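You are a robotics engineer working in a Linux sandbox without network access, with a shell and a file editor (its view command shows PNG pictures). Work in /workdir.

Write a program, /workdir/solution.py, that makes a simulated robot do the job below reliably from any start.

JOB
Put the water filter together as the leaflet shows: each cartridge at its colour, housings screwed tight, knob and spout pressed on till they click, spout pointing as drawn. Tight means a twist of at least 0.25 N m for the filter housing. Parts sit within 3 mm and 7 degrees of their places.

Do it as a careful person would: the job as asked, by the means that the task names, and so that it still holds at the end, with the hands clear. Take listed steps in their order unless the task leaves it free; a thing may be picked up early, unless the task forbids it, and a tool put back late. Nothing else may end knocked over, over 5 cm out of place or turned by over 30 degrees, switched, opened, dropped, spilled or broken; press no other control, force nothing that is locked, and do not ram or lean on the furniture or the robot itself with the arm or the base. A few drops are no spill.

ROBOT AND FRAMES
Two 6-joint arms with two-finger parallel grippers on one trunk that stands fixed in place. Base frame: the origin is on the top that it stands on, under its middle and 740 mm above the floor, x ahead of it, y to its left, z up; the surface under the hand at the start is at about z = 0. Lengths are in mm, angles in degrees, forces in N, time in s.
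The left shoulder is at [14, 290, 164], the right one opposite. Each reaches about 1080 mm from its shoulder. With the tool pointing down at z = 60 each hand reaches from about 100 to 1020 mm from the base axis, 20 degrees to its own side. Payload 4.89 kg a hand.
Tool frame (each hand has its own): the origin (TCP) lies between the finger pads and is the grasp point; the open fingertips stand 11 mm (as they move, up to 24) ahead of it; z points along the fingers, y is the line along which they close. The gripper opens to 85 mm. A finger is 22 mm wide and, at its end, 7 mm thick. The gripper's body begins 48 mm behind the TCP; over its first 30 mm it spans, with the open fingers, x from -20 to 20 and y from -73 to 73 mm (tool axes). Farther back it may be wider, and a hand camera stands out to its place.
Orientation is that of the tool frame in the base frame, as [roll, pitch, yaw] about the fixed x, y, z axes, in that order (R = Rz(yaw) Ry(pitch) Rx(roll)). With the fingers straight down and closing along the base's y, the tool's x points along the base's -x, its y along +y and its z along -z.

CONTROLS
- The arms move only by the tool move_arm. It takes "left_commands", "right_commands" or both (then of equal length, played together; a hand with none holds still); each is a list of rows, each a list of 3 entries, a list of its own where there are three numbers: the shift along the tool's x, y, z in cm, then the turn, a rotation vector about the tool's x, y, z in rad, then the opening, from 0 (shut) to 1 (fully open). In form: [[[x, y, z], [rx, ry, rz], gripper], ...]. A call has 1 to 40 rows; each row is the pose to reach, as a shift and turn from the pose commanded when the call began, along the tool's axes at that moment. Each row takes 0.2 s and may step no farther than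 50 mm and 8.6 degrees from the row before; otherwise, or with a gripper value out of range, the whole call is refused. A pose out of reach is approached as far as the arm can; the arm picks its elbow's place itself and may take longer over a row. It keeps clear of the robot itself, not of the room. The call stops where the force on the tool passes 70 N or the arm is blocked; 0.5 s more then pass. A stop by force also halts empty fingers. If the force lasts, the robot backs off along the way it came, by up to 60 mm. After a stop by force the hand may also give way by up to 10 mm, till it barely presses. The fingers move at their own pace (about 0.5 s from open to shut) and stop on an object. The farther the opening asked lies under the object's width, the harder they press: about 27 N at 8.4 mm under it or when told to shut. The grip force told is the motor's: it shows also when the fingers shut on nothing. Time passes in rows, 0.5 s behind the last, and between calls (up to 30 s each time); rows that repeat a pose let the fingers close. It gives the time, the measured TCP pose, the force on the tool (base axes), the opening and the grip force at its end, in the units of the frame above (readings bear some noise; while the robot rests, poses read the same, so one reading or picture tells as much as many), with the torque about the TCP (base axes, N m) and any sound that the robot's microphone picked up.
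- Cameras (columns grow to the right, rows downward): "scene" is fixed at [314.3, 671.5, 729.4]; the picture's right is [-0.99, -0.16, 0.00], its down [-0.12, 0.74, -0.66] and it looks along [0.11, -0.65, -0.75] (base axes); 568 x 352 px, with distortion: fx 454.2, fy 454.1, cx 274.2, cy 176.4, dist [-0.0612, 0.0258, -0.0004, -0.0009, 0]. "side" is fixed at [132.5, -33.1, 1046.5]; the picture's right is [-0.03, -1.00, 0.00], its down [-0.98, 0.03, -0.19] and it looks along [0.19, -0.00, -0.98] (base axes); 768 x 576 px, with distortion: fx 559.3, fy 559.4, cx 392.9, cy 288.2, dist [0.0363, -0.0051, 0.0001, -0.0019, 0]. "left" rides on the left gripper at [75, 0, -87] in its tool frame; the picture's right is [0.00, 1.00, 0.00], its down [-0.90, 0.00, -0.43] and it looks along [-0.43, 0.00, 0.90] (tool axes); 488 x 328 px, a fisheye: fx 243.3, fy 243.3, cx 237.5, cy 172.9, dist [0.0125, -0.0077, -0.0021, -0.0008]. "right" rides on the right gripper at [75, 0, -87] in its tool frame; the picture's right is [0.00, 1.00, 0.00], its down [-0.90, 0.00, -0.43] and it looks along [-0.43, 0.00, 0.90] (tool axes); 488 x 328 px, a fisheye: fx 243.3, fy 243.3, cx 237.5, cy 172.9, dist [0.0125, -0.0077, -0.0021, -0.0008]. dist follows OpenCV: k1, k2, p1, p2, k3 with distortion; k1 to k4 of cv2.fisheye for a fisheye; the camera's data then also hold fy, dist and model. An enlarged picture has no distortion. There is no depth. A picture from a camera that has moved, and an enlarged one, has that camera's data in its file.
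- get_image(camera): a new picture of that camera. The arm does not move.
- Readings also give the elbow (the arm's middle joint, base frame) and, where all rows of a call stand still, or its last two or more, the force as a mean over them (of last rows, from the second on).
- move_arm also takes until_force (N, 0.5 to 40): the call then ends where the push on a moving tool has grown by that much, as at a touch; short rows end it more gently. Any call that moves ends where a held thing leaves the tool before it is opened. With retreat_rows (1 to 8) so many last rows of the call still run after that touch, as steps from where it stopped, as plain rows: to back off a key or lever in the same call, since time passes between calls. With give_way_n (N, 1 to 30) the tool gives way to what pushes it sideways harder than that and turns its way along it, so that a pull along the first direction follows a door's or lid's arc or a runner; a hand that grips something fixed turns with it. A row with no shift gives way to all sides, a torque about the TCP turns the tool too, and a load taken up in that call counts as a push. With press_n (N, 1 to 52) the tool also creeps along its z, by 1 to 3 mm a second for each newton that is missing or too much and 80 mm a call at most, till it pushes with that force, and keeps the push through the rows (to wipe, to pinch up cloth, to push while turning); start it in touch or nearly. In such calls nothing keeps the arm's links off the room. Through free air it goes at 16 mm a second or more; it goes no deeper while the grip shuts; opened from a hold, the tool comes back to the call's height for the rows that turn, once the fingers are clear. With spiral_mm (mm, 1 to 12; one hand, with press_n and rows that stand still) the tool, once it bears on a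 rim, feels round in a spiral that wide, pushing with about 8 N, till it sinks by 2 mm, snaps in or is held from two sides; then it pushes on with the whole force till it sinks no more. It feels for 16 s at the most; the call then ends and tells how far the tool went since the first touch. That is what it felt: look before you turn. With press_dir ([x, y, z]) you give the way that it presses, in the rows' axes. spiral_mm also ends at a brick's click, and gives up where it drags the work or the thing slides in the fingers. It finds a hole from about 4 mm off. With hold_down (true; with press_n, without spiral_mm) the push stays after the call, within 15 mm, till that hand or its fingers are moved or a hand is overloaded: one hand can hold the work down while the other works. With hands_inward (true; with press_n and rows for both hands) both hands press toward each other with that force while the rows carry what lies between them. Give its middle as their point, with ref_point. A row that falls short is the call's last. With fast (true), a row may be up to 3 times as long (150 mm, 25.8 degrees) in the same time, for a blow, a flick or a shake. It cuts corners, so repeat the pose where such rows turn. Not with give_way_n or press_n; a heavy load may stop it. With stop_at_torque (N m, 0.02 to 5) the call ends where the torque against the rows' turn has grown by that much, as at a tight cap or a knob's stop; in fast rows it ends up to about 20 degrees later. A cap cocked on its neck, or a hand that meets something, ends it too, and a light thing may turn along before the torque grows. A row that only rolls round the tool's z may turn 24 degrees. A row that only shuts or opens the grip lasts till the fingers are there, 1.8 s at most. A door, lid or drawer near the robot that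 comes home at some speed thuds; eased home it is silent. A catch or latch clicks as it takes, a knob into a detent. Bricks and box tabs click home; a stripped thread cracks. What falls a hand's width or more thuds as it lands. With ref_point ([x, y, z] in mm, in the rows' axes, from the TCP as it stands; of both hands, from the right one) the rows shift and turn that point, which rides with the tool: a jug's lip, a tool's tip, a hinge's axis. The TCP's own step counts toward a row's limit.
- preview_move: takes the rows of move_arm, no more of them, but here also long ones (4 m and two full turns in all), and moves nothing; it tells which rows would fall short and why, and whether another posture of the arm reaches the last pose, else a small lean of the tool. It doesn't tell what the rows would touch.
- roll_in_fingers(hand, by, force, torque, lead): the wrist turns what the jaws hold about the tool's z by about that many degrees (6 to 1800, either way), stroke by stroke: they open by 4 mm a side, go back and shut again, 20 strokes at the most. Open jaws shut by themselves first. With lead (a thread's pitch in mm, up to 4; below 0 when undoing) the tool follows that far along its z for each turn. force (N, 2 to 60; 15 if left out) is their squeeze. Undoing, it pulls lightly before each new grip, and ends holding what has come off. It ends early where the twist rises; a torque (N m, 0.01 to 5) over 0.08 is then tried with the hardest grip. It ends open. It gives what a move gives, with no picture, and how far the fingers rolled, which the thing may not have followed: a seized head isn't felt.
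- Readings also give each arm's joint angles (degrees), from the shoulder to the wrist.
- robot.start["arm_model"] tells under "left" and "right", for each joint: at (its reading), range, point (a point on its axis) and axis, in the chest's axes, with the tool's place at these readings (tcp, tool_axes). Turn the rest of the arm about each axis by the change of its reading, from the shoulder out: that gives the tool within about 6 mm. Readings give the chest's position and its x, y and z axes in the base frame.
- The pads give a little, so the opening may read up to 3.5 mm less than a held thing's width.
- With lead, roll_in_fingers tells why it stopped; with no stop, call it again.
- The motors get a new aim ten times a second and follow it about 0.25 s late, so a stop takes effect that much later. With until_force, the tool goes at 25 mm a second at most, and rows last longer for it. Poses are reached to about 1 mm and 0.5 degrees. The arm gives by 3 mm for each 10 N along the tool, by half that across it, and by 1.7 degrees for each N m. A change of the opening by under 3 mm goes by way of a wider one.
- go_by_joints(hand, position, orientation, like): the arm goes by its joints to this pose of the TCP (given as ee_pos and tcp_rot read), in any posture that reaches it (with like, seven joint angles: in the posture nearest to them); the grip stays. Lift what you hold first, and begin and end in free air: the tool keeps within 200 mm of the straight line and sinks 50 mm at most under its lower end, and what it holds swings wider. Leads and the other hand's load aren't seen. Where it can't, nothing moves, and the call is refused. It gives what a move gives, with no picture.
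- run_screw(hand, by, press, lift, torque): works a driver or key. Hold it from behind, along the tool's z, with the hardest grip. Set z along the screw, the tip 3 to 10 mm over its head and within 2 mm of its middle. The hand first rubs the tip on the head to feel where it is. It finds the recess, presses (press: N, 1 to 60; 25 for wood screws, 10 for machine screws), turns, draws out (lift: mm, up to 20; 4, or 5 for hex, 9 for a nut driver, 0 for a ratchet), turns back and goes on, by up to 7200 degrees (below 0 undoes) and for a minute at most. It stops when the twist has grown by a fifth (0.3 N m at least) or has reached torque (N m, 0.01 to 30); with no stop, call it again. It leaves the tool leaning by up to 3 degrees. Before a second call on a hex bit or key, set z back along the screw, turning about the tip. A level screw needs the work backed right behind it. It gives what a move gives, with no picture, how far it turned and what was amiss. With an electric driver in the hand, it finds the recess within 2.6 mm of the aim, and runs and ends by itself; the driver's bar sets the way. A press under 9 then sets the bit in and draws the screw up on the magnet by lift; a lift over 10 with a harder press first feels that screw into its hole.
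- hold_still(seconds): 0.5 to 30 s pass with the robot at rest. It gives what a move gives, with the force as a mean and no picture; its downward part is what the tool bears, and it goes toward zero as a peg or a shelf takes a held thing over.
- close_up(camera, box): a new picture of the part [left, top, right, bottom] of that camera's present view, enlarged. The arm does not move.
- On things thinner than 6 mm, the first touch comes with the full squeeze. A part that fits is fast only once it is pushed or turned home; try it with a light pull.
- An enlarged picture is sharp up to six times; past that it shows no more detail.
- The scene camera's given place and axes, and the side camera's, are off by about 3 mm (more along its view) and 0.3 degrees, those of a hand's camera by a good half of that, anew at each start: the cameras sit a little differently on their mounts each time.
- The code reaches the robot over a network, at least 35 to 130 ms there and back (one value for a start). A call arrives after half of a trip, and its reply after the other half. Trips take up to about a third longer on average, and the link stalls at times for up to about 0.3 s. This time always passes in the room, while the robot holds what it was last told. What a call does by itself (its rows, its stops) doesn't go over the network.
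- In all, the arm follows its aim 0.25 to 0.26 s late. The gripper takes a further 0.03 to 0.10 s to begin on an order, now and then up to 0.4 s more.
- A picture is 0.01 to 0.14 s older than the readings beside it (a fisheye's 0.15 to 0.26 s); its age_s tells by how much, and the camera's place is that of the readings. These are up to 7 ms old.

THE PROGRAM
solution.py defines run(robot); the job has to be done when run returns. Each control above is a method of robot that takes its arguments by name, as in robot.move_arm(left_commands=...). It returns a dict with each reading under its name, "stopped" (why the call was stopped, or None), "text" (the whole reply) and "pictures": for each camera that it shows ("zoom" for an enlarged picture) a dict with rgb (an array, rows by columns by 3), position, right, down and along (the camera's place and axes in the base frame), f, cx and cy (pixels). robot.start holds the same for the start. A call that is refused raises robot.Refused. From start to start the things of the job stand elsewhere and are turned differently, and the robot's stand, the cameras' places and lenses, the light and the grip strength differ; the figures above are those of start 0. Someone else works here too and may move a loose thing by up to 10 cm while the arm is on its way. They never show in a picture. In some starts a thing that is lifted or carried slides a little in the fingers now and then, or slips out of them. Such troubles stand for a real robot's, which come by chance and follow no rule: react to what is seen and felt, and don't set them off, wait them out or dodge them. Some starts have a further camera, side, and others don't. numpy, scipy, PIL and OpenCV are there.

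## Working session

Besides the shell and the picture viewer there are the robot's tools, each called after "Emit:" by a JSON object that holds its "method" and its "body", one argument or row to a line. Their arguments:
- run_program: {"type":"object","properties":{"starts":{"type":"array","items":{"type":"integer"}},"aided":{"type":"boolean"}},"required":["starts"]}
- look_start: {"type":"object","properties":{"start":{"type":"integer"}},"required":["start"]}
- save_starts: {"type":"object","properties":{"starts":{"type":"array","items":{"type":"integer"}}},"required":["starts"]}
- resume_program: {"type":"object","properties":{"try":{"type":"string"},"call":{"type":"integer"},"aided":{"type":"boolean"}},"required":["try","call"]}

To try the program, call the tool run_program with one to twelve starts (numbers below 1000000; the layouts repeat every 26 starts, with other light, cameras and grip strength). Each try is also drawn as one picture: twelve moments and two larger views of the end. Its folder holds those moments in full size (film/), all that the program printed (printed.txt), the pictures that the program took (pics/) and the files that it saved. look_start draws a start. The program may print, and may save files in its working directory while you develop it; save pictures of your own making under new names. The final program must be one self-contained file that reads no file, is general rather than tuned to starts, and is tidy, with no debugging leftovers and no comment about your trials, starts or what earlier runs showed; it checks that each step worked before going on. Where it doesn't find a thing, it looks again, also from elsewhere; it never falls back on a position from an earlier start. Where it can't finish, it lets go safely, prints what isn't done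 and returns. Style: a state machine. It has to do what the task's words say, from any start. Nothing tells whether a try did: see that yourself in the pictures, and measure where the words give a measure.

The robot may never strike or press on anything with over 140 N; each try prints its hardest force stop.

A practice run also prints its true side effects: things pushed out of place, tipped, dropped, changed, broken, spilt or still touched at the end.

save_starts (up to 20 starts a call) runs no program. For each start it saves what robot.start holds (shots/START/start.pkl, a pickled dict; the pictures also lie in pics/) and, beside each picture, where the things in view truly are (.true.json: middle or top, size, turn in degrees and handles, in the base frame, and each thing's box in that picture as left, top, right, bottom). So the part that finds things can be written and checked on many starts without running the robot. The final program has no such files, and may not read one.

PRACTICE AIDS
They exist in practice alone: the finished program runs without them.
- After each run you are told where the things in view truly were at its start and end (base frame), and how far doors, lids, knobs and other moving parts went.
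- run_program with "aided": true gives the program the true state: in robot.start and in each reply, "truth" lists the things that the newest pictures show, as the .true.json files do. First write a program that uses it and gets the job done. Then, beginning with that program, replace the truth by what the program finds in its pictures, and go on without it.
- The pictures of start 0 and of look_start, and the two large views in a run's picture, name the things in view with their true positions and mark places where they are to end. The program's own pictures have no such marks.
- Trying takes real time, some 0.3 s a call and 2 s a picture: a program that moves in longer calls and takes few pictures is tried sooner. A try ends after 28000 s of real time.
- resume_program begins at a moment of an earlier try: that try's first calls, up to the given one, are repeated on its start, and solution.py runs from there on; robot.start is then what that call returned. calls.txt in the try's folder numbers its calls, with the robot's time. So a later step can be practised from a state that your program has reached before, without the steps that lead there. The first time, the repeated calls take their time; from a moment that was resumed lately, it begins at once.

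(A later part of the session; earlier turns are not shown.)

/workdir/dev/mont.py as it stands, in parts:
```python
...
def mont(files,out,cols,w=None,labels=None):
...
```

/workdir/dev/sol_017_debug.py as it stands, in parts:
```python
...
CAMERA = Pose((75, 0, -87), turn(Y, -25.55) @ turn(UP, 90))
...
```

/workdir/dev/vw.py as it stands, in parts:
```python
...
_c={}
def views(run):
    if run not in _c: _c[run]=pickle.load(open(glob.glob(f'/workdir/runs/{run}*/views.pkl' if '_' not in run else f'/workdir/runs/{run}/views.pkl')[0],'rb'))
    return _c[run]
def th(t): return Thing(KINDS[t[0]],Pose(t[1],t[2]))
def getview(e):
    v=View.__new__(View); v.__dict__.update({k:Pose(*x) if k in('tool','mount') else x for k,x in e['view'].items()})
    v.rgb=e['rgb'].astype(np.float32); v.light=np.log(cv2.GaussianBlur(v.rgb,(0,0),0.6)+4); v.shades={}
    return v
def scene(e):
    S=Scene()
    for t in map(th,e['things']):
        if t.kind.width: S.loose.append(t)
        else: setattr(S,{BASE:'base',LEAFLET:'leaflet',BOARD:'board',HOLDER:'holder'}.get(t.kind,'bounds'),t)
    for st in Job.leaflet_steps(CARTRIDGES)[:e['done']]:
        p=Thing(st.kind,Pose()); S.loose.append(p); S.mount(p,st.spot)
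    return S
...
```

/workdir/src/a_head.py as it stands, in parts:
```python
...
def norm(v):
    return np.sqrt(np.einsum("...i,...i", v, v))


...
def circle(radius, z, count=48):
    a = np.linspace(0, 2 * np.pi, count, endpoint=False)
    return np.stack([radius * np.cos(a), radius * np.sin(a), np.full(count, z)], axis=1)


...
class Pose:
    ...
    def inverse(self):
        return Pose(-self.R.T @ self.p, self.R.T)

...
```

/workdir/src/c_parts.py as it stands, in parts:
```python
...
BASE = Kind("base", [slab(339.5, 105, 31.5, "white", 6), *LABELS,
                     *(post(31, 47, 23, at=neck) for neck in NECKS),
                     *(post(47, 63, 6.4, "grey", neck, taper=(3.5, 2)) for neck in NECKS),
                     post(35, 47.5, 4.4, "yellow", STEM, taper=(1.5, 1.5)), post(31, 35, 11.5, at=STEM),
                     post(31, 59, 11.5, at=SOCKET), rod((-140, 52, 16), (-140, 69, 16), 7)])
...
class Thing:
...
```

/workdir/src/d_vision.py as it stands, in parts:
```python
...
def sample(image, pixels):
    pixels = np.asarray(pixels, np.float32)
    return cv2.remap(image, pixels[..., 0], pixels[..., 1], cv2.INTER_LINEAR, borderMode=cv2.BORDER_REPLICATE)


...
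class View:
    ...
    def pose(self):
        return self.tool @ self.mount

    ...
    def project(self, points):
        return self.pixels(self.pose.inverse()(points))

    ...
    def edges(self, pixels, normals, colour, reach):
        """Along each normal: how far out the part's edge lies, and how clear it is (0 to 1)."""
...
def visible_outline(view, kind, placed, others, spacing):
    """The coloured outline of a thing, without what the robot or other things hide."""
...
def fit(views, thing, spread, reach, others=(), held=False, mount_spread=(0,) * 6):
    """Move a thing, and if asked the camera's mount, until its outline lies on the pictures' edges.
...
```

Emit:
{"method": "run_program", "body": {
  "starts": [15,16,17,18,19,20,21,22,23,24,25,26],
  "aided": true
}}

```text
start 15: the program ran to its end; ended at 485 s after 277 calls; force stops 0; side effects: none; picture: runs/020_start15/film.png
truly, at the start (base frame, mm): filter seal middle [158.0, 151.0, 20.0], turned 83.0 degrees; sediment cartridge middle [307.0, 507.0, 45.0], turned -122.0 degrees; filter seal middle [149.0, 77.0, 20.0], turned 83.0 degrees; carbon cartridge middle [401.0, 351.0, 45.0], turned 36.0 degrees; filter seal middle [140.0, 2.0, 20.0], turned 83.0 degrees; mineral cartridge middle [224.0, 413.0, 45.0], turned -103.0 degrees; filter housing middle [208.0, -211.0, 59.0], turned -96.0 degrees; filter housing middle [322.0, -278.0, 59.0], turned -31.0 degrees; filter housing middle [347.0, -125.0, 59.0], turned 136.0 degrees; filter spout middle [508.0, -210.0, 101.0], turned -88.0 degrees; filter tap knob middle [221.0, -133.0, 12.0], turned 64.0 degrees; water filter leaflet middle [557.0, 180.0, 133.0], turned -91.0 degrees; spout holder middle [507.0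, -181.0, 23.0], turned -113.0 degrees; tall plate hoop middle [406.0, -480.0, 64.0], turned -90.0 degrees; tall plate hoop middle [364.0, -480.0, 64.0], turned -90.0 degrees; tall plate hoop middle [322.0, -480.0, 64.0], turned -90.0 degrees
truly, at the end (base frame, mm): filter seal middle [158.0, 151.0, 20.0], turned 83.0 degrees; sediment cartridge middle [219.0, 531.0, 18.0], turned -104.0 degrees; filter seal middle [149.0, 77.0, 20.0], turned 83.0 degrees; carbon cartridge middle [401.0, 351.0, 45.0], turned 36.0 degrees; filter seal middle [140.0, 2.0, 20.0], turned 83.0 degrees; mineral cartridge middle [224.0, 413.0, 45.0], turned -103.0 degrees; filter housing middle [208.0, -211.0, 59.0], turned -96.0 degrees; filter housing middle [322.0, -278.0, 59.0], turned -31.0 degrees; filter housing middle [347.0, -125.0, 59.0], turned 136.0 degrees; filter spout middle [508.0, -210.0, 101.0], turned -88.0 degrees; filter tap knob middle [221.0, -133.0, 12.0], turned 64.0 degrees
plan CK
DROP yellow cartridge [301. 510.  49.]
carry: dropped on purpose
choose: no hand can reach the yellow cartridge
choose: no yellow cartridge is to be seen
choose: no hand can reach the yellow cartridge
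choose: no yellow cartridge is to be seen
choose: no hand can reach the yellow cartridge
choose: no yellow cartridge is to be seen
choose: no hand can reach the yellow cartridge
choose: no yellow cartridge is to be seen
Not done: the yellow cartridge at (-120, 0) on the base.
Not done: the black cartridge at (-35, 0) on the base.
Not done: the green cartridge at (50, 0) on the base.
Not done: the knob at (138, -28) on the base.
t 485.0 real 749 calls 277

start 16: the program ran to its end; ended at 1001 s after 442 calls; force stops 0; side effects: none; picture: runs/020_start16/film.png
truly, at the start (base frame, mm): filter seal middle [132.0, 214.0, 20.0], turned 110.0 degrees; sediment cartridge middle [331.0, 383.0, 45.0], turned 134.0 degrees; filter seal middle [158.0, 144.0, 20.0], turned 110.0 degrees; carbon cartridge middle [305.0, 304.0, 45.0], turned -119.0 degrees; filter seal middle [184.0, 73.0, 20.0], turned 110.0 degrees; mineral cartridge middle [253.0, 382.0, 45.0], turned 87.0 degrees; filter housing middle [85.0, -162.0, 59.0], turned 158.0 degrees; filter housing middle [164.0, -262.0, 59.0], turned 53.0 degrees; filter housing middle [185.0, -141.0, 59.0], turned 125.0 degrees; filter spout middle [458.0, -159.0, 101.0], turned -83.0 degrees; filter tap knob middle [197.0, -57.0, 12.0], turned 56.0 degrees; water filter leaflet middle [518.0, 181.0, 133.0], turned -84.0 degrees; spout holder middle [454.0, -130.0, 23.0], turned -108.0 degrees; water filter base middle [313.0, 80.0, 32.0], turned -90.0 degrees; tall plate hoop middle [406.0, -530.0, 64.0], turned -90.0 degrees; tall plate hoop middle [364.0, -530.0, 64.0], turned -90.0 degrees
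truly, at the end (base frame, mm): filter seal middle [132.0, 214.0, 20.0], turned 110.0 degrees; sediment cartridge middle [331.0, 383.0, 45.0], turned 134.0 degrees; filter seal middle [158.0, 144.0, 20.0], turned 110.0 degrees; carbon cartridge middle [305.0, 304.0, 45.0], turned -119.0 degrees; filter seal middle [184.0, 73.0, 20.0], turned 110.0 degrees; mineral cartridge middle [253.0, 382.0, 45.0], turned 87.0 degrees; filter housing middle [213.0, -58.0, 27.0], turned -168.0 degrees; filter housing middle [409.0, 104.0, 27.0], turned -176.0 degrees; filter housing middle [305.0, 200.0, 94.0], turned 95.0 degrees; filter spout middle [458.0, -159.0, 101.0], turned -83.0 degrees; filter tap knob middle [161.0, -107.0, 12.0], turned 111.0 degrees
plan H
DROP housing [194.  10. 151.]
carry: dropped on purpose
inspect: the fallen housing is not where it was seen
inspect: the fallen housing is not where it was seen
grasp: the right arm did not get to its goal: out of reach
DROP housing [324.  69.  87.]
carry: dropped on purpose
inspect: the fallen housing is not where it was seen
inspect: the fallen housing is not where it was seen
inspect: the fallen housing is not where it was seen
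choose: no housing is to be seen
inspect: the fallen housing is not where it was seen
inspect: the fallen housing is not where it was seen
choose: no hand can reach the housing
Not done: the housing at (-35, 0) on the base.
Not done: the housing at (50, 0) on the base.
t 1000.5 real 1423 calls 442

start 17: the program ran to its end; ended at 283 s after 209 calls; force stops 0; side effects: none; picture: runs/020_start17/film.png
truly, at the start (base frame, mm): filter seal middle [146.0, 119.0, 20.0], turned 117.0 degrees; sediment cartridge middle [339.0, 352.0, 45.0], turned 95.0 degrees; filter seal middle [180.0, 52.0, 20.0], turned 117.0 degrees; carbon cartridge middle [444.0, 362.0, 45.0], turned 69.0 degrees; filter seal middle [214.0, -15.0, 20.0], turned 117.0 degrees; mineral cartridge middle [178.0, 241.0, 45.0], turned -74.0 degrees; filter housing middle [185.0, -207.0, 59.0], turned -89.0 degrees; filter housing middle [307.0, -306.0, 59.0], turned -20.0 degrees; filter housing middle [401.0, -180.0, 59.0], turned -167.0 degrees; filter spout middle [545.0, -235.0, 101.0], turned -80.0 degrees; filter tap knob middle [197.0, -118.0, 12.0], turned -18.0 degrees; water filter leaflet middle [607.0, 160.0, 133.0], turned -90.0 degrees; tall plate hoop middle [456.0, -530.0, 64.0], turned -90.0 degrees; tall plate hoop middle [414.0, -530.0, 64.0], turned -90.0 degrees; tall plate hoop middle [372.0, -530.0, 64.0], turned -90.0 degrees; water filter base middle [363.0, 80.0, 32.0], turned -90.0 degrees
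truly, at the end (base frame, mm): filter seal middle [146.0, 119.0, 20.0], turned 117.0 degrees; sediment cartridge middle [339.0, 352.0, 45.0], turned 95.0 degrees; filter seal middle [180.0, 52.0, 20.0], turned 117.0 degrees; carbon cartridge middle [444.0, 362.0, 45.0], turned 69.0 degrees; filter seal middle [214.0, -15.0, 20.0], turned 117.0 degrees; mineral cartridge middle [178.0, 241.0, 45.0], turned -74.0 degrees; filter housing middle [185.0, -207.0, 59.0], turned -89.0 degrees; filter housing middle [307.0, -306.0, 59.0], turned -20.0 degrees; filter housing middle [401.0, -180.0, 59.0], turned -167.0 degrees; filter spout middle [545.0, -235.0, 101.0], turned -80.0 degrees; filter tap knob middle [197.0, -118.0, 12.0], turned -18.0 degrees
plan SK
calibrate: the right camera gets no good view of the base
calibrate: the right camera gets no good view of the base
calibrate: the right camera gets no good view of the base
calibrate: the right camera gets no good view of the base
calibrate: the right camera gets no good view of the base
calibrate: the right camera gets no good view of the base
calibrate: the right camera gets no good view of the base
calibrate: the right camera gets no good view of the base
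calibrate: the right camera gets no good view of the base
Not done: the seal at (-120, 0) on the base.
Not done: the seal at (-35, 0) on the base.
Not done: the seal at (50, 0) on the base.
Not done: the knob at (138, -28) on the base.
t 282.5 real 434 calls 209

start 18: the program ran to its end; ended at 224 s after 147 calls; force stops 0; side effects: none; picture: runs/020_start18/film.png
truly, at the start (base frame, mm): filter seal middle [210.0, 159.0, 20.0], turned 102.0 degrees; sediment cartridge middle [286.0, 337.0, 45.0], turned 21.0 degrees; filter seal middle [226.0, 86.0, 20.0], turned 102.0 degrees; carbon cartridge middle [436.0, 324.0, 45.0], turned -54.0 degrees; filter seal middle [241.0, 12.0, 20.0], turned 102.0 degrees; mineral cartridge middle [192.0, 363.0, 45.0], turned -47.0 degrees; filter housing middle [153.0, -172.0, 59.0], turned 42.0 degrees; filter housing middle [334.0, -280.0, 59.0], turned 167.0 degrees; filter housing middle [312.0, -180.0, 59.0], turned 55.0 degrees; filter spout middle [445.0, -268.0, 101.0], turned -60.0 degrees; filter tap knob middle [74.0, 24.0, 12.0], turned -71.0 degrees; water filter leaflet middle [615.0, 19.0, 133.0], turned -92.0 degrees; spout holder middle [431.0, -242.0, 23.0], turned -85.0 degrees; water filter base middle [363.0, 80.0, 32.0], turned -90.0 degrees; tall plate hoop middle [456.0, -530.0, 64.0], turned -90.0 degrees; tall plate hoop middle [414.0, -530.0, 64.0], turned -90.0 degrees
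truly, at the end (base frame, mm): filter seal middle [210.0, 159.0, 20.0], turned 102.0 degrees; sediment cartridge middle [286.0, 337.0, 45.0], turned 21.0 degrees; filter seal middle [226.0, 86.0, 20.0], turned 102.0 degrees; carbon cartridge middle [436.0, 324.0, 45.0], turned -54.0 degrees; filter seal middle [241.0, 12.0, 20.0], turned 102.0 degrees; mineral cartridge middle [192.0, 363.0, 45.0], turned -47.0 degrees; filter housing middle [120.0, -85.0, 27.0], turned 48.0 degrees; filter housing middle [334.0, -280.0, 59.0], turned 166.0 degrees; filter housing middle [312.0, -180.0, 59.0], turned 55.0 degrees; filter spout middle [445.0, -268.0, 101.0], turned -60.0 degrees; filter tap knob middle [74.0, 24.0, 12.0], turned -71.0 degrees
plan H
DROP housing [ 169. -141.   71.]
carry: dropped on purpose
inspect: the fallen housing is not where it was seen
align: the housing is not to be made out in the fingers
align: the housing is not to be made out in the fingers
align: the housing is not to be made out in the fingers
align: the housing is not to be made out in the fingers
align: the housing is not to be made out in the fingers
align: the housing is not to be made out in the fingers
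align: the housing is not to be made out in the fingers
Not done: the housing at (-120, 0) on the base.
Not done: the housing at (-35, 0) on the base.
Not done: the housing at (50, 0) on the base.
t 224.5 real 388 calls 147

start 19: the program ran to its end; ended at 417 s after 223 calls; force stops 0; side effects: none; picture: runs/020_start19/film.png
truly, at the start (base frame, mm): filter seal middle [232.0, 135.0, 20.0], turned 93.0 degrees; sediment cartridge middle [307.0, 421.0, 45.0], turned 29.0 degrees; filter seal middle [236.0, 60.0, 20.0], turned 93.0 degrees; carbon cartridge middle [583.0, 330.0, 45.0], turned 77.0 degrees; filter seal middle [241.0, -15.0, 20.0], turned 93.0 degrees; mineral cartridge middle [310.0, 313.0, 45.0], turned -97.0 degrees; filter housing middle [114.0, -57.0, 59.0], turned 94.0 degrees; filter housing middle [269.0, -247.0, 59.0], turned 19.0 degrees; filter housing middle [301.0, -138.0, 59.0], turned 97.0 degrees; filter spout middle [451.0, -284.0, 101.0], turned -73.0 degrees; filter tap knob middle [123.0, 137.0, 12.0], turned -147.0 degrees; water filter leaflet middle [556.0, 54.0, 133.0], turned -92.0 degrees; spout holder middle [443.0, -256.0, 23.0], turned -98.0 degrees; water filter base middle [363.0, 80.0, 32.0], turned -90.0 degrees; tall plate hoop middle [456.0, -530.0, 64.0], turned -90.0 degrees; tall plate hoop middle [414.0, -530.0, 64.0], turned -90.0 degrees
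truly, at the end (base frame, mm): filter seal middle [232.0, 135.0, 20.0], turned 94.0 degrees; sediment cartridge middle [355.0, 199.0, 92.0], turned -16.0 degrees; filter seal middle [236.0, 60.0, 20.0], turned 94.0 degrees; carbon cartridge middle [205.0, 412.0, 18.0], turned -80.0 degrees; filter seal middle [241.0, -15.0, 20.0], turned 94.0 degrees; mineral cartridge middle [310.0, 313.0, 45.0], turned -97.0 degrees; filter housing middle [114.0, -57.0, 59.0], turned 94.0 degrees; filter housing middle [269.0, -247.0, 59.0], turned 19.0 degrees; filter housing middle [301.0, -138.0, 59.0], turned 97.0 degrees; filter spout middle [451.0, -284.0, 101.0], turned -73.0 degrees; filter tap knob middle [123.0, 137.0, 12.0], turned -147.0 degrees
plan CK
DROP yellow cartridge [306. 403.  50.]
carry: dropped on purpose
aim: the black cartridge is not where it was seen
DROP black cartridge [341. 127.  83.]
carry: dropped on purpose
choose: no hand can reach the black cartridge
choose: no black cartridge is to be seen
align: the black cartridge is not to be made out in the fingers
align: the black cartridge is not to be made out in the fingers
align: the black cartridge is not to be made out in the fingers
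align: the black cartridge is not to be made out in the fingers
align: the black cartridge is not to be made out in the fingers
Not done: the black cartridge at (-35, 0) on the base.
Not done: the green cartridge at (50, 0) on the base.
Not done: the knob at (138, -28) on the base.
t 417.3 real 689 calls 223

start 20: the program ran to its end; ended at 456 s after 257 calls; force stops 0; side effects: none; picture: runs/020_start20/film.png
truly, at the start (base frame, mm): filter seal middle [282.0, 294.0, 20.0], turned 78.0 degrees; sediment cartridge middle [327.0, 555.0, 45.0], turned -16.0 degrees; filter seal middle [266.0, 221.0, 20.0], turned 78.0 degrees; carbon cartridge middle [432.0, 431.0, 45.0], turned -87.0 degrees; filter seal middle [250.0, 147.0, 20.0], turned 78.0 degrees; mineral cartridge middle [314.0, 439.0, 45.0], turned -115.0 degrees; filter housing middle [306.0, -63.0, 59.0], turned 134.0 degrees; filter housing middle [298.0, -187.0, 59.0], turned 27.0 degrees; filter housing middle [444.0, -93.0, 59.0], turned 60.0 degrees; filter spout middle [601.0, -131.0, 101.0], turned -79.0 degrees; filter tap knob middle [293.0, 67.0, 12.0], turned -5.0 degrees; spout holder middle [595.0, -103.0, 23.0], turned -104.0 degrees; water filter base middle [413.0, 180.0, 32.0], turned -90.0 degrees; water filter leaflet middle [669.0, 200.0, 133.0], turned -90.0 degrees; seal board middle [266.0, 221.0, 9.0], turned -102.0 degrees
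truly, at the end (base frame, mm): filter seal middle [282.0, 294.0, 20.0], turned 78.0 degrees; sediment cartridge middle [281.0, 506.0, 18.0], turned -45.0 degrees; filter seal middle [266.0, 221.0, 20.0], turned 78.0 degrees; carbon cartridge middle [432.0, 431.0, 45.0], turned -87.0 degrees; filter seal middle [250.0, 147.0, 20.0], turned 78.0 degrees; mineral cartridge middle [326.0, 452.0, 18.0], turned -95.0 degrees; filter housing middle [306.0, -63.0, 59.0], turned 134.0 degrees; filter housing middle [298.0, -187.0, 59.0], turned 27.0 degrees; filter housing middle [444.0, -93.0, 59.0], turned 60.0 degrees; filter spout middle [601.0, -131.0, 101.0], turned -79.0 degrees; filter tap knob middle [293.0, 67.0, 12.0], turned -5.0 degrees
plan CK
DROP yellow cartridge [327. 551.  88.]
carry: dropped on purpose
choose: no hand can reach the yellow cartridge
choose: no yellow cartridge is to be seen
choose: no hand can reach the yellow cartridge
choose: no yellow cartridge is to be seen
choose: no hand can reach the yellow cartridge
choose: no hand can reach the yellow cartridge
choose: no yellow cartridge is to be seen
choose: no hand can reach the yellow cartridge
Not done: the yellow cartridge at (-120, 0) on the base.
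Not done: the black cartridge at (-35, 0) on the base.
Not done: the green cartridge at (50, 0) on the base.
Not done: the knob at (138, -28) on the base.
t 456.2 real 726 calls 257

start 21: the program ran to its end; ended at 501 s after 303 calls; force stops 0; side effects: none; picture: runs/020_start21/film.png
truly, at the start (base frame, mm): filter seal middle [180.0, 241.0, 20.0], turned 81.0 degrees; sediment cartridge middle [232.0, 433.0, 45.0], turned 13.0 degrees; filter seal middle [169.0, 167.0, 20.0], turned 81.0 degrees; carbon cartridge middle [431.0, 393.0, 45.0], turned 137.0 degrees; filter seal middle [157.0, 92.0, 20.0], turned 81.0 degrees; mineral cartridge middle [369.0, 311.0, 45.0], turned -32.0 degrees; filter housing middle [111.0, -162.0, 59.0], turned 49.0 degrees; filter housing middle [304.0, -267.0, 59.0], turned 78.0 degrees; filter housing middle [315.0, -161.0, 59.0], turned 77.0 degrees; filter spout middle [477.0, -215.0, 101.0], turned -68.0 degrees; filter tap knob middle [78.0, 59.0, 12.0], turned -43.0 degrees; water filter leaflet middle [537.0, 103.0, 133.0], turned -85.0 degrees; spout holder middle [466.0, -188.0, 23.0], turned -93.0 degrees; water filter base middle [313.0, 80.0, 32.0], turned -90.0 degrees
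truly, at the end (base frame, mm): filter seal middle [180.0, 241.0, 20.0], turned 81.0 degrees; sediment cartridge middle [306.0, 200.0, 92.0], turned -33.0 degrees; filter seal middle [169.0, 167.0, 20.0], turned 81.0 degrees; carbon cartridge middle [305.0, 115.0, 92.0], turned 138.0 degrees; filter seal middle [157.0, 92.0, 20.0], turned 81.0 degrees; mineral cartridge middle [305.0, 29.0, 92.0], turned 101.0 degrees; filter housing middle [111.0, -162.0, 59.0], turned 49.0 degrees; filter housing middle [304.0, -267.0, 59.0], turned 78.0 degrees; filter housing middle [315.0, -161.0, 59.0], turned 77.0 degrees; filter spout middle [477.0, -215.0, 101.0], turned -68.0 degrees; filter tap knob middle [177.0, -42.0, 13.0], turned 103.0 degrees
plan CK
DROP yellow cartridge [241. 453.  51.]
carry: dropped on purpose
DROP black cartridge [419. 412.  51.]
carry: dropped on purpose
DROP green cartridge [398. 213. 114.]
carry: dropped on purpose
check: the green cartridge is not to be seen on its seat
grasp: the fingers did not close on the knob
DROP knob [268. -54.  65.]
carry: dropped on purpose
insert: the knob does not find its seat
insert: the knob does not find its seat
insert: the knob does not find its seat
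insert: the knob does not find its seat
insert: the knob does not find its seat
insert: the knob does not find its seat
insert: the knob does not find its seat
Not done: the knob at (138, -28) on the base.
t 500.6 real 782 calls 303

start 22: the program ran to its end; ended at 351 s after 176 calls; force stops 0; side effects: none; picture: runs/020_start22/film.png
truly, at the start (base frame, mm): filter seal middle [273.0, 250.0, 20.0], turned 67.0 degrees; sediment cartridge middle [570.0, 481.0, 45.0], turned 176.0 degrees; filter seal middle [244.0, 182.0, 20.0], turned 67.0 degrees; carbon cartridge middle [433.0, 436.0, 45.0], turned 121.0 degrees; filter seal middle [214.0, 113.0, 20.0], turned 67.0 degrees; mineral cartridge middle [318.0, 402.0, 45.0], turned -136.0 degrees; filter housing middle [314.0, -124.0, 59.0], turned -27.0 degrees; filter housing middle [236.0, -243.0, 59.0], turned 30.0 degrees; filter housing middle [281.0, -40.0, 59.0], turned 90.0 degrees; filter spout middle [454.0, -217.0, 101.0], turned -59.0 degrees; filter tap knob middle [320.0, 28.0, 12.0], turned -94.0 degrees; spout holder middle [439.0, -192.0, 23.0], turned -84.0 degrees; water filter leaflet middle [662.0, 141.0, 133.0], turned -93.0 degrees; water filter base middle [413.0, 130.0, 32.0], turned -90.0 degrees; seal board middle [244.0, 182.0, 9.0], turned -113.0 degrees; tall plate hoop middle [506.0, -480.0, 64.0], turned -90.0 degrees
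truly, at the end (base frame, mm): filter seal middle [273.0, 250.0, 20.0], turned 67.0 degrees; sediment cartridge middle [570.0, 481.0, 45.0], turned 176.0 degrees; filter seal middle [244.0, 182.0, 20.0], turned 67.0 degrees; carbon cartridge middle [433.0, 436.0, 45.0], turned 121.0 degrees; filter seal middle [214.0, 113.0, 20.0], turned 67.0 degrees; mineral cartridge middle [318.0, 402.0, 45.0], turned -136.0 degrees; filter housing middle [314.0, -124.0, 59.0], turned -27.0 degrees; filter housing middle [405.0, 250.0, 94.0], turned 0.0 degrees; filter housing middle [247.0, -95.0, 27.0], turned 147.0 degrees; filter spout middle [454.0, -217.0, 101.0], turned -59.0 degrees; filter tap knob middle [320.0, 28.0, 12.0], turned -94.0 degrees
plan H
DROP housing [264. -63.  52.]
carry: dropped on purpose
DROP housing [251. -82.  96.]
carry: dropped on purpose
align: the housing is not to be made out in the fingers
align: the housing is not to be made out in the fingers
align: the housing is not to be made out in the fingers
align: the housing is not to be made out in the fingers
align: the housing is not to be made out in the fingers
align: the housing is not to be made out in the fingers
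align: the housing is not to be made out in the fingers
align: the housing is not to be made out in the fingers
Not done: the housing at (-35, 0) on the base.
Not done: the housing at (50, 0) on the base.
t 351.3 real 528 calls 176

start 23: the program ran to its end; ended at 689 s after 307 calls; force stops 0; side effects: none; picture: runs/020_start23/film.png
truly, at the start (base frame, mm): filter seal middle [238.0, 219.0, 20.0], turned 71.0 degrees; sediment cartridge middle [282.0, 321.0, 45.0], turned -89.0 degrees; filter seal middle [213.0, 148.0, 20.0], turned 71.0 degrees; carbon cartridge middle [457.0, 325.0, 45.0], turned 60.0 degrees; filter seal middle [189.0, 77.0, 20.0], turned 71.0 degrees; mineral cartridge middle [370.0, 313.0, 45.0], turned -87.0 degrees; filter housing middle [240.0, -159.0, 59.0], turned -158.0 degrees; filter housing middle [236.0, -293.0, 59.0], turned -16.0 degrees; filter housing middle [374.0, -154.0, 59.0], turned -90.0 degrees; filter spout middle [549.0, -250.0, 101.0], turned -70.0 degrees; filter tap knob middle [136.0, -30.0, 12.0], turned -100.0 degrees; spout holder middle [540.0, -223.0, 23.0], turned -95.0 degrees; water filter leaflet middle [616.0, 101.0, 133.0], turned -89.0 degrees; water filter base middle [363.0, 80.0, 32.0], turned -90.0 degrees; tall plate hoop middle [456.0, -530.0, 64.0], turned -90.0 degrees
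truly, at the end (base frame, mm): filter seal middle [238.0, 219.0, 20.0], turned 71.0 degrees; sediment cartridge middle [282.0, 321.0, 45.0], turned -89.0 degrees; filter seal middle [213.0, 148.0, 20.0], turned 71.0 degrees; carbon cartridge middle [457.0, 325.0, 45.0], turned 60.0 degrees; filter seal middle [189.0, 77.0, 20.0], turned 71.0 degrees; mineral cartridge middle [370.0, 313.0, 45.0], turned -87.0 degrees; filter housing middle [354.0, 200.0, 94.0], turned -158.0 degrees; filter housing middle [468.0, 192.0, 27.0], turned -39.0 degrees; filter housing middle [354.0, 115.0, 94.0], turned -42.0 degrees; filter spout middle [549.0, -250.0, 101.0], turned -70.0 degrees; filter tap knob middle [136.0, -30.0, 12.0], turned -100.0 degrees
plan H
DROP housing [382. 134. 108.]
carry: dropped on purpose
DROP housing [386. -63. 107.]
carry: dropped on purpose
choose: no hand can reach the housing
choose: no hand can reach the housing
inspect: the fallen housing is not where it was seen
choose: no housing is to be seen
choose: no hand can reach the housing
choose: no hand can reach the housing
choose: no hand can reach the housing
choose: no hand can reach the housing
choose: no hand can reach the housing
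Not done: the housing at (50, 0) on the base.
t 689.2 real 900 calls 307

start 24: the program ran to its end; ended at 152 s after 90 calls; force stops 0; side effects: none; picture: runs/020_start24/film.png
truly, at the start (base frame, mm): filter seal middle [225.0, 344.0, 20.0], turned 81.0 degrees; sediment cartridge middle [404.0, 465.0, 45.0], turned -134.0 degrees; filter seal middle [213.0, 270.0, 20.0], turned 81.0 degrees; carbon cartridge middle [397.0, 398.0, 45.0], turned 154.0 degrees; filter seal middle [201.0, 196.0, 20.0], turned 81.0 degrees; mineral cartridge middle [209.0, 428.0, 45.0], turned 4.0 degrees; filter housing middle [119.0, -81.0, 59.0], turned 109.0 degrees; filter housing middle [365.0, -147.0, 59.0], turned 96.0 degrees; filter housing middle [297.0, -46.0, 59.0], turned 85.0 degrees; filter spout middle [528.0, -114.0, 101.0], turned -67.0 degrees; filter tap knob middle [208.0, 116.0, 12.0], turned -151.0 degrees; spout holder middle [516.0, -87.0, 23.0], turned -92.0 degrees; water filter leaflet middle [608.0, 231.0, 133.0], turned -91.0 degrees; water filter base middle [363.0, 180.0, 32.0], turned -90.0 degrees; seal board middle [213.0, 270.0, 9.0], turned -99.0 degrees
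truly, at the end (base frame, mm): filter seal middle [225.0, 344.0, 20.0], turned 81.0 degrees; sediment cartridge middle [355.0, 301.0, 92.0], turned 54.0 degrees; filter seal middle [213.0, 270.0, 20.0], turned 81.0 degrees; carbon cartridge middle [397.0, 398.0, 45.0], turned 154.0 degrees; filter seal middle [201.0, 196.0, 20.0], turned 81.0 degrees; mineral cartridge middle [209.0, 428.0, 45.0], turned 4.0 degrees; filter housing middle [119.0, -81.0, 59.0], turned 109.0 degrees; filter housing middle [365.0, -147.0, 59.0], turned 96.0 degrees; filter housing middle [297.0, -46.0, 59.0], turned 85.0 degrees; filter spout middle [528.0, -114.0, 101.0], turned -67.0 degrees; filter tap knob middle [208.0, 116.0, 12.0], turned -151.0 degrees
plan CK
DROP yellow cartridge [413. 463.  49.]
carry: dropped on purpose
release: the left arm did not get to its goal: out of reach
recover: the left arm did not get to its goal: out of reach
recover: the left arm did not get to its goal: out of reach
recover: the left arm did not get to its goal: out of reach
recover: the left arm did not get to its goal: out of reach
recover: the left arm did not get to its goal: out of reach
recover: the left arm did not get to its goal: out of reach
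recover: the left arm did not get to its goal: out of reach
Not done: the yellow cartridge at (-120, 0) on the base.
Not done: the black cartridge at (-35, 0) on the base.
Not done: the green cartridge at (50, 0) on the base.
Not done: the knob at (138, -28) on the base.
t 152.1 real 225 calls 90

start 25: the program ran to its end; ended at 289 s after 185 calls; force stops 0; side effects: none; picture: runs/020_start25/film.png
truly, at the start (base frame, mm): filter seal middle [129.0, 298.0, 20.0], turned 96.0 degrees; sediment cartridge middle [322.0, 464.0, 45.0], turned 167.0 degrees; filter seal middle [137.0, 223.0, 20.0], turned 96.0 degrees; carbon cartridge middle [413.0, 238.0, 45.0], turned 115.0 degrees; filter seal middle [145.0, 149.0, 20.0], turned 96.0 degrees; mineral cartridge middle [219.0, 398.0, 45.0], turned 64.0 degrees; filter housing middle [4.0, 92.0, 59.0], turned -10.0 degrees; filter housing middle [178.0, -138.0, 59.0], turned -60.0 degrees; filter housing middle [199.0, -3.0, 59.0], turned 118.0 degrees; filter spout middle [286.0, -213.0, 101.0], turned -86.0 degrees; filter tap knob middle [127.0, 0.0, 12.0], turned 102.0 degrees; water filter leaflet middle [559.0, 190.0, 133.0], turned -91.0 degrees; water filter base middle [313.0, 180.0, 32.0], turned -90.0 degrees
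truly, at the end (base frame, mm): filter seal middle [129.0, 298.0, 20.0], turned 96.0 degrees; sediment cartridge middle [284.0, 408.0, 18.0], turned 151.0 degrees; filter seal middle [137.0, 223.0, 20.0], turned 96.0 degrees; carbon cartridge middle [413.0, 238.0, 45.0], turned 115.0 degrees; filter seal middle [145.0, 149.0, 20.0], turned 96.0 degrees; mineral cartridge middle [219.0, 398.0, 45.0], turned 64.0 degrees; filter housing middle [4.0, 92.0, 59.0], turned -10.0 degrees; filter housing middle [178.0, -138.0, 59.0], turned -60.0 degrees; filter housing middle [199.0, -3.0, 59.0], turned 118.0 degrees; filter spout middle [286.0, -213.0, 101.0], turned -86.0 degrees; filter tap knob middle [127.0, 0.0, 12.0], turned 102.0 degrees
plan CK
DROP yellow cartridge [320. 456.  97.]
carry: dropped on purpose
choose: no hand can reach the yellow cartridge
aim: the yellow cartridge is not where it was seen
choose: no hand can reach the yellow cartridge
aim: the yellow cartridge is not where it was seen
aim: the yellow cartridge is not where it was seen
aim: the yellow cartridge is not where it was seen
choose: no yellow cartridge is to be seen
Not done: the yellow cartridge at (-120, 0) on the base.
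Not done: the black cartridge at (-35, 0) on the base.
Not done: the green cartridge at (50, 0) on the base.
Not done: the knob at (138, -28) on the base.
t 288.9 real 496 calls 185

start 26: the program ran to its end; ended at 306 s after 192 calls; force stops 0; side effects: none; picture: runs/020_start26/film.png
truly, at the start (base frame, mm): filter seal middle [230.0, 134.0, 20.0], turned 110.0 degrees; sediment cartridge middle [355.0, 342.0, 45.0], turned 109.0 degrees; filter seal middle [256.0, 64.0, 20.0], turned 110.0 degrees; carbon cartridge middle [513.0, 152.0, 45.0], turned 80.0 degrees; filter seal middle [281.0, -7.0, 20.0], turned 110.0 degrees; mineral cartridge middle [368.0, 237.0, 45.0], turned -97.0 degrees; filter housing middle [257.0, -235.0, 59.0], turned 13.0 degrees; filter housing middle [266.0, -335.0, 59.0], turned -7.0 degrees; filter housing middle [368.0, -203.0, 59.0], turned -31.0 degrees; filter spout middle [448.0, -347.0, 101.0], turned -60.0 degrees; filter tap knob middle [292.0, -147.0, 12.0], turned -73.0 degrees; water filter leaflet middle [661.0, 55.0, 133.0], turned -91.0 degrees; water filter base middle [413.0, 30.0, 32.0], turned -90.0 degrees; spout holder middle [433.0, -322.0, 23.0], turned -85.0 degrees; tall plate hoop middle [506.0, -580.0, 64.0], turned -90.0 degrees; tall plate hoop middle [464.0, -580.0, 64.0], turned -90.0 degrees
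truly, at the end (base frame, mm): filter seal middle [230.0, 134.0, 20.0], turned 110.0 degrees; sediment cartridge middle [272.0, 346.0, 18.0], turned 85.0 degrees; filter seal middle [256.0, 64.0, 20.0], turned 110.0 degrees; carbon cartridge middle [513.0, 152.0, 45.0], turned 80.0 degrees; filter seal middle [281.0, -7.0, 20.0], turned 110.0 degrees; mineral cartridge middle [368.0, 237.0, 45.0], turned -97.0 degrees; filter housing middle [257.0, -235.0, 59.0], turned 13.0 degrees; filter housing middle [266.0, -335.0, 59.0], turned -7.0 degrees; filter housing middle [368.0, -203.0, 59.0], turned -31.0 degrees; filter spout middle [448.0, -347.0, 101.0], turned -60.0 degrees; filter tap knob middle [292.0, -147.0, 12.0], turned -73.0 degrees
plan CK
DROP yellow cartridge [344. 338.  49.]
carry: dropped on purpose
choose: no hand can reach the yellow cartridge
aim: the yellow cartridge is not where it was seen
aim: the yellow cartridge is not where it was seen
aim: the yellow cartridge is not where it was seen
choose: no yellow cartridge is to be seen
choose: no hand can reach the yellow cartridge
aim: the yellow cartridge is not where it was seen
Not done: the yellow cartridge at (-120, 0) on the base.
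Not done: the black cartridge at (-35, 0) on the base.
Not done: the green cartridge at (50, 0) on the base.
Not done: the knob at (138, -28) on the base.
t 305.6 real 480 calls 192
```

```bash
cd /workdir && export OMP_NUM_THREADS=1; sed -n 1,30p runs/020_start17/log.txt | cut -c1-230 | grep -v "^   #.* [lr][0-9]"; for s in 16 18 25 26; do echo "== $s"; grep -B2 -E "^!!! (inspect|aim)" runs/020_start$s/log.txt | grep fit | cut -c1-150 | head -5; done
```

```text
SURVEY [7 seal sb0] t=0 real=0 #0
   #5 look 0
   #10 look 1
     scene base [353.  79.  -0.]; leaflet [510. 156.   0.]; seal boar [180.  51.  -0.]; spout hol [ 543. -208.    0.]; seal [144. 120.  18.]; seal [212. -17.  18.]; seal [178.  52.  18.]; knob [ 198. -116.    0.]
CALIBRATE [7 seal sb0] t=12 real=37 #10
   #13 look 2
   #14 look 3
   #18 look 4
   #19 look 5
   #22 look 6
   #23 look 7
     fit v7 base sup 0.27 ev 73 at [357.3  78.3   0. ] moved [ 1.3 -1.1  0. ] turned 3.1 err [ 2.8 -1.7 -0. ] tilt 0.0/0  (2)
!!! calibrate Setback the right camera gets no good view of the base
RECOVER [7 seal sb1] t=37 real=70 #23
SURVEY [7 seal sb1] t=37 real=70 #23
   #28 look 8
   #33 look 9
     scene base [354.  79.  -0.]; leaflet [513. 165.   0.]; seal boar [181.  52.  -0.]; spout hol [ 543. -208.    0.]; seal [144. 120.  18.]; seal [212. -17.  18.]; seal [178.  52.  18.]; knob [ 198. -116.    0.]
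== 16
     fit v17 housing sup 0.48 ev 36 at [ 222.3 -105.2   51.9] moved [ 1.6 -6.5 24.4] turned 15.0 err [-1.7  8.9 10. ] tilt 104.8/90  (1)
     fit v22 housing sup 0.43 ev 45 at [198.6  -4.4  27.1] moved [ 5.8  2.4 -0.4] turned 4.2 err [-1.1 -2.7 -1.7] tilt 91.7/90  (1)
     fit v52 housing sup 0.40 ev 48 at [413.1  46.8  29. ] moved [22.4 -1.2  1.5] turned 5.1 err [-0.8  1.   0.3] tilt 91.6/90  (1)
     fit v61 housing sup 0.41 ev 51 at [413.8  44.8  30.5] moved [ 8.1 -1.6  3. ] turned 5.1 err [-0.1 -0.9  1.7] tilt 91.7/90  (1)
     fit v70 housing sup 0.49 ev 35 at [405.5 145.   23.7] moved [-1.9  5.9 -3.8] turned 4.6 err [  1.1 -17.3  -4.3] tilt 91.0/90  (1)
== 18
     fit v17 housing sup 0.37 ev 39 at [ 150.7 -126.6   28.5] moved [6.  1.6 1. ] turned 7.1 err [ 0.4  1.2 -2.6] tilt 94.0/90  (1)
== 25
     fit v22 yellow cartridge sup 0.10 ev -7 at [267.8 381.3   0. ] moved [-6.2  7.2  0. ] turned 0.0 err [-16.2 -26.7  27. ] tilt 0.0/90  (1)
     fit v29 yellow cartridge sup 0.00 ev -16 at [275.6 426.3   0. ] moved [-0.7  2.9  0. ] turned 0.0 err [-8.4 18.3 27. ] tilt 0.0/90  (1)
     fit v33 yellow cartridge sup 0.06 ev -10 at [284.2 400.9   0. ] moved [-3.   0.2  0. ] turned 0.0 err [ 0.2 -7.1 27. ] tilt 0.0/90  (1)
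     fit v36 yellow cartridge sup 0.00 ev -18 at [303.9 416.3   0. ] moved [0.3 1.5 0. ] turned 0.0 err [19.9  8.3 27. ] tilt 0.0/90  (1)
== 26
     fit v22 yellow cartridge sup 0.04 ev -7 at [287.1 369.1   0. ] moved [-4.9  5.5  0. ] turned 0.0 err [15.1 23.1 27. ] tilt 0.0/90  (1)
     fit v25 yellow cartridge sup 0.01 ev -13 at [302. 340.   0.] moved [-0.8  3.7  0. ] turned 0.0 err [30. -6. 27.] tilt 0.0/90  (1)
     fit v30 yellow cartridge sup 0.06 ev -3 at [270.5 328.9   0. ] moved [ 4.7 -6.   0. ] turned 0.0 err [ -1.5 -17.1  27. ] tilt 0.0/90  (1)
     fit v46 yellow cartridge sup 0.16 ev -2 at [268.8 344.8   0. ] moved [-7.6  3.2  0. ] turned 0.0 err [-3.2 -1.2 27. ] tilt 0.0/90  (1)
```

```bash
cd /workdir && export OMP_NUM_THREADS=1; python3 dev/vw.py 3 520 020_start17:7 020_start17:5 020_start17:1 020_start16:22 020_start16:52 020_start18:17
```

```text
(no output)
```

View /tmp/m.png

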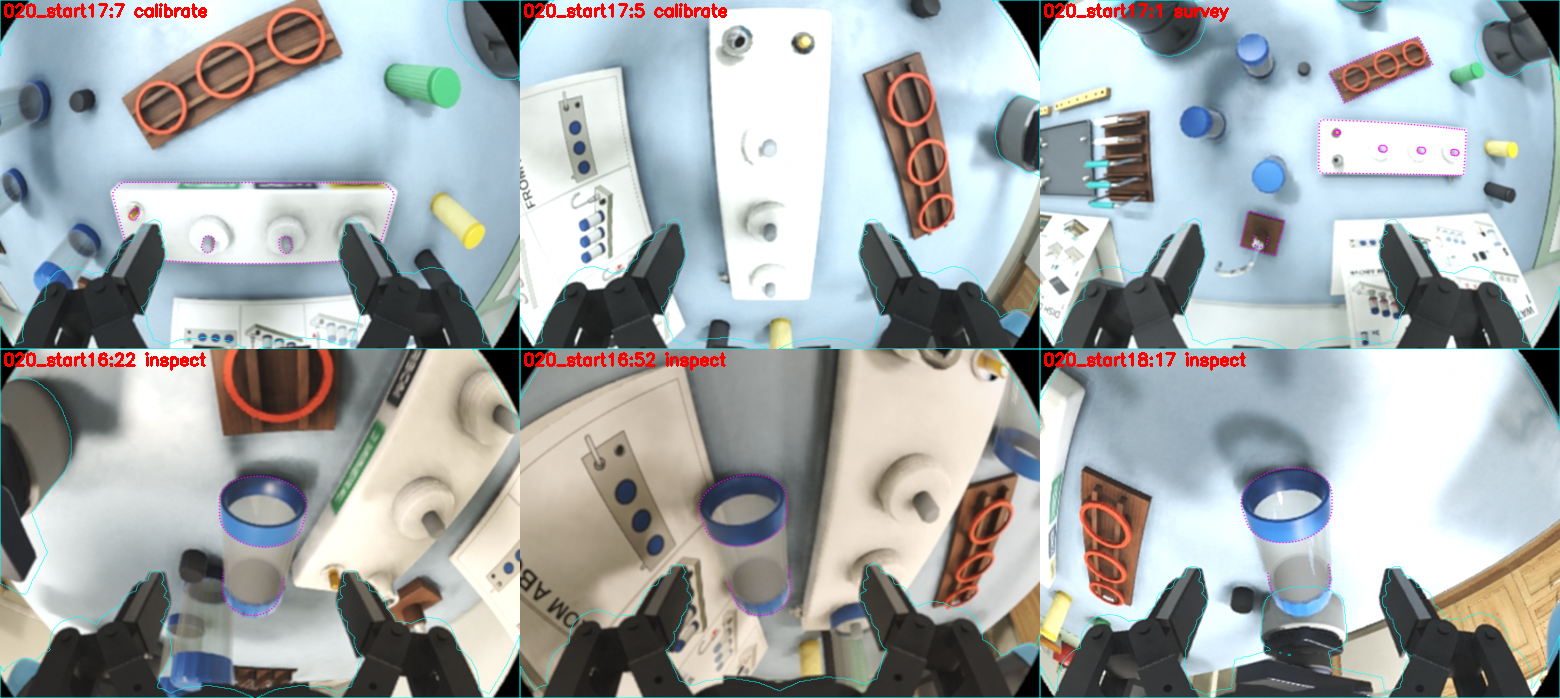

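```bash
cd /workdir && export OMP_NUM_THREADS=1; cat > dev/eg.py <<'EOF'
from vw import *
# show found edges: python3 dev/eg.py run:idx kind
run,i=sys.argv[1].split(':'); e=views(run)[int(i)]; v=getview(e); S=scene(e)
fs=[f for f in e['fits'] if f[0]==sys.argv[2]]; print([round(f[3],2) for f in fs]); t=th(max(fs,key=lambda f:f[3]))
if t.kind is BASE: t.kind=S.base.kind
z=3; im=cv2.resize(v.rgb.astype(np.uint8)[...,::-1],None,fx=z,fy=z,interpolation=cv2.INTER_CUBIC); P=[]
for col,pts,px,n in visible_outline(v,t.kind,v.pose.inverse()@t.pose,[],3):
    off,cl=v.edges(px,n,col,3); P.append(px)
    for u,o,c,m in zip(px,off,cl,n):
        cv2.circle(im,tuple(np.round(((u+.5)*z-.5)*16).astype(int)),14,(255,0,255),-1,cv2.LINE_AA,4)
        cv2.circle(im,tuple(np.round(((u+o*m+.5)*z-.5)*16).astype(int)),20,(0,200,0) if c>.5 else (0,0,255),-1,cv2.LINE_AA,4)
P=np.concatenate(P)*z; a=np.maximum(P.min(0)-40,0).astype(int); b=(P.max(0)+40).astype(int)
cv2.imwrite('/tmp/m.png',im[a[1]:b[1],a[0]:b[0]])
EOF
python3 dev/eg.py 020_start17:7 base
```

```text
[np.float64(0.27), np.float64(0.27)]
```

View /tmp/m.png

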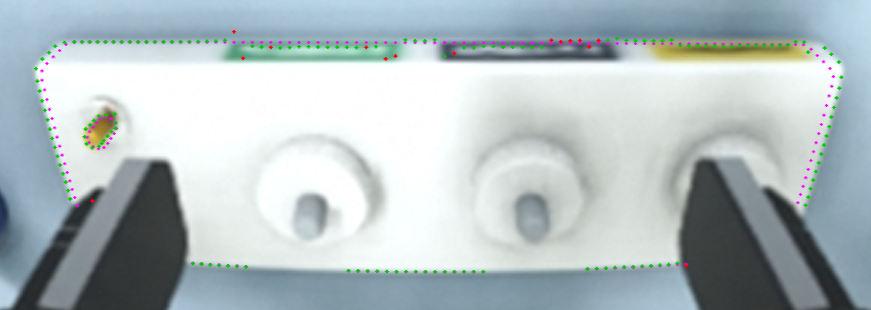

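```bash
cd /workdir && export OMP_NUM_THREADS=1; cat > dev/t3.py <<'EOF'
from vw import *
import os,vw
E=views('020_start17'); V=[getview(e) for e in E[2:8]]; S=scene(E[2])
f=fit(V,S.base,(3,3,0,0,0,1),8,S.loose,mount_spread=(2,2,2,.2,.2,.2)); print(f.support,f.pose.p,(CAMERA.inverse()@f.mount).p)
for v in V: v.mount=f.mount; print('%.2f'%fit([v],Thing(BASE,f.pose),(3,3,0,0,0,1),6,S.loose).support,end=' ')
ims=[];lab=[]
for run in sorted(os.path.basename(d) for d in glob.glob('/workdir/runs/020_start*')):
    E=views(run); seen=set()
    for i,e in enumerate(E):
        if e['state']=='inspect' and not e['view']['is_fisheye']:
            f=max(E[i-1]['fits'],key=lambda f:f[3]); t=th(f); v=getview(e); key=(f[0],tuple((t.middle/30).round()))
            if key in seen: continue
            seen.add(key)
            near=min(t.pose,t.reversed_pose,key=lambda end:norm(end.p-v.pose.p)); r=t.kind.width/2
            m,o=(sample(v.light,v.project(near(circle(s*r,0)))[None])[0] for s in (.25,.72))
            im=e['rgb'][...,::-1].copy()
            for s in (.25,.72,1):
                for u in v.project(near(circle(s*r,0,16))): cv2.circle(im,tuple(u.round().astype(int)),2,(255,0,255),-1)
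            ims.append(im); lab.append('%s:%d %.2f'%(run[9:],i,np.median(norm(m-o))))
    vw._c.clear()
mont(ims[:18],'/tmp/m.png',6,240,lab[:18]); print(len(ims), ims[0].shape)
EOF
python3 dev/t3.py; grep -h "mount" runs/0{17,19,20}_start*/log.txt | sed 's/.*sup \([0-9.]*\).*mount/\1/' | tr -d '\n' | sed 's/ (1)/; /g' | tr -s ' ' | cut -c1-900
```

```text
0.7768763672791914 [354.85  79.5    0.  ] [ 0.55 -0.85  4.58]
0.62 0.88 0.81 0.90 0.65 0.75 8 (488, 488, 3)
0.80 [ 0.8 -0.7 0.7]; 0.83 [-1.3 0.8 3.1]; 0.80 [-0.7 -1.6 1. ]; 0.88 [-0.1 0.5 2.2]; 0.68 [-0.6 2.3 1.2]; 0.84 [-1.2 -1.7 0.6]; 0.78 [ 0.2 0.5 -0.5]; 0.83 [ 0.6 0.6 -0.4]; 0.81 [-0.1 -0.7 3.3]; 0.89 [0.4 1.7 0.8]; 0.83 [-0.6 0.6 1.6]; 0.83 [-0.9 -0. -2.7]; 0.79 [-0.2 1.4 0.2]; 0.86 [-1.5 1.1 -1.9]; 0.79 [0.4 0.9 0.8]; 0.77 [ 2.6 0.2 -2.3]; 0.73 [-0.7 -0.1 2.5]; 0.79 [ 0.1 0.3 -3.8]; 0.80 [-0.2 1.3 0.2]; 0.77 [-0. 0.5 -0.8]; 0.83 [-0.9 -0.6 -4.4]; 0.76 [-0.2 1.8 -2.9]; 0.78 [0.5 2.8 1.1]; 0.84 [-2.8 0.3 -1.5]; 0.78 [-0.1 1. 0.1]; 0.75 [0.5 0.2 1.2]; 0.83 [ 0.2 -0.4 0.8]; 0.82 [-0.2 1.7 0.8]; 0.88 [-0.1 1.1 -1.9]; 0.85 [-0.6 0.8 2.5]; 0.84 [ 0.9 -0.6 1.1]; 0.88 [0. 0.4 1.2]; 0.80 [-1.2 -1.3 -2.3]; 0.67 [-1.2 2.2 -1.8]; 0.69 [-0.2 1.7 2.3]; 0.85 [-0.2 -0.4 -0.3]; 0.76 [-1.1 -1. 0.1]; 0.85 [-0.3 -1. 1.6]; 0.76 [-1.4 -2.1 0.8]; 0.78 [-0.9 0.8 2.5]; 0.84 [-0.9 0.2 -0.2]; 0.84 [-0.3 -0.1 0.1];
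```

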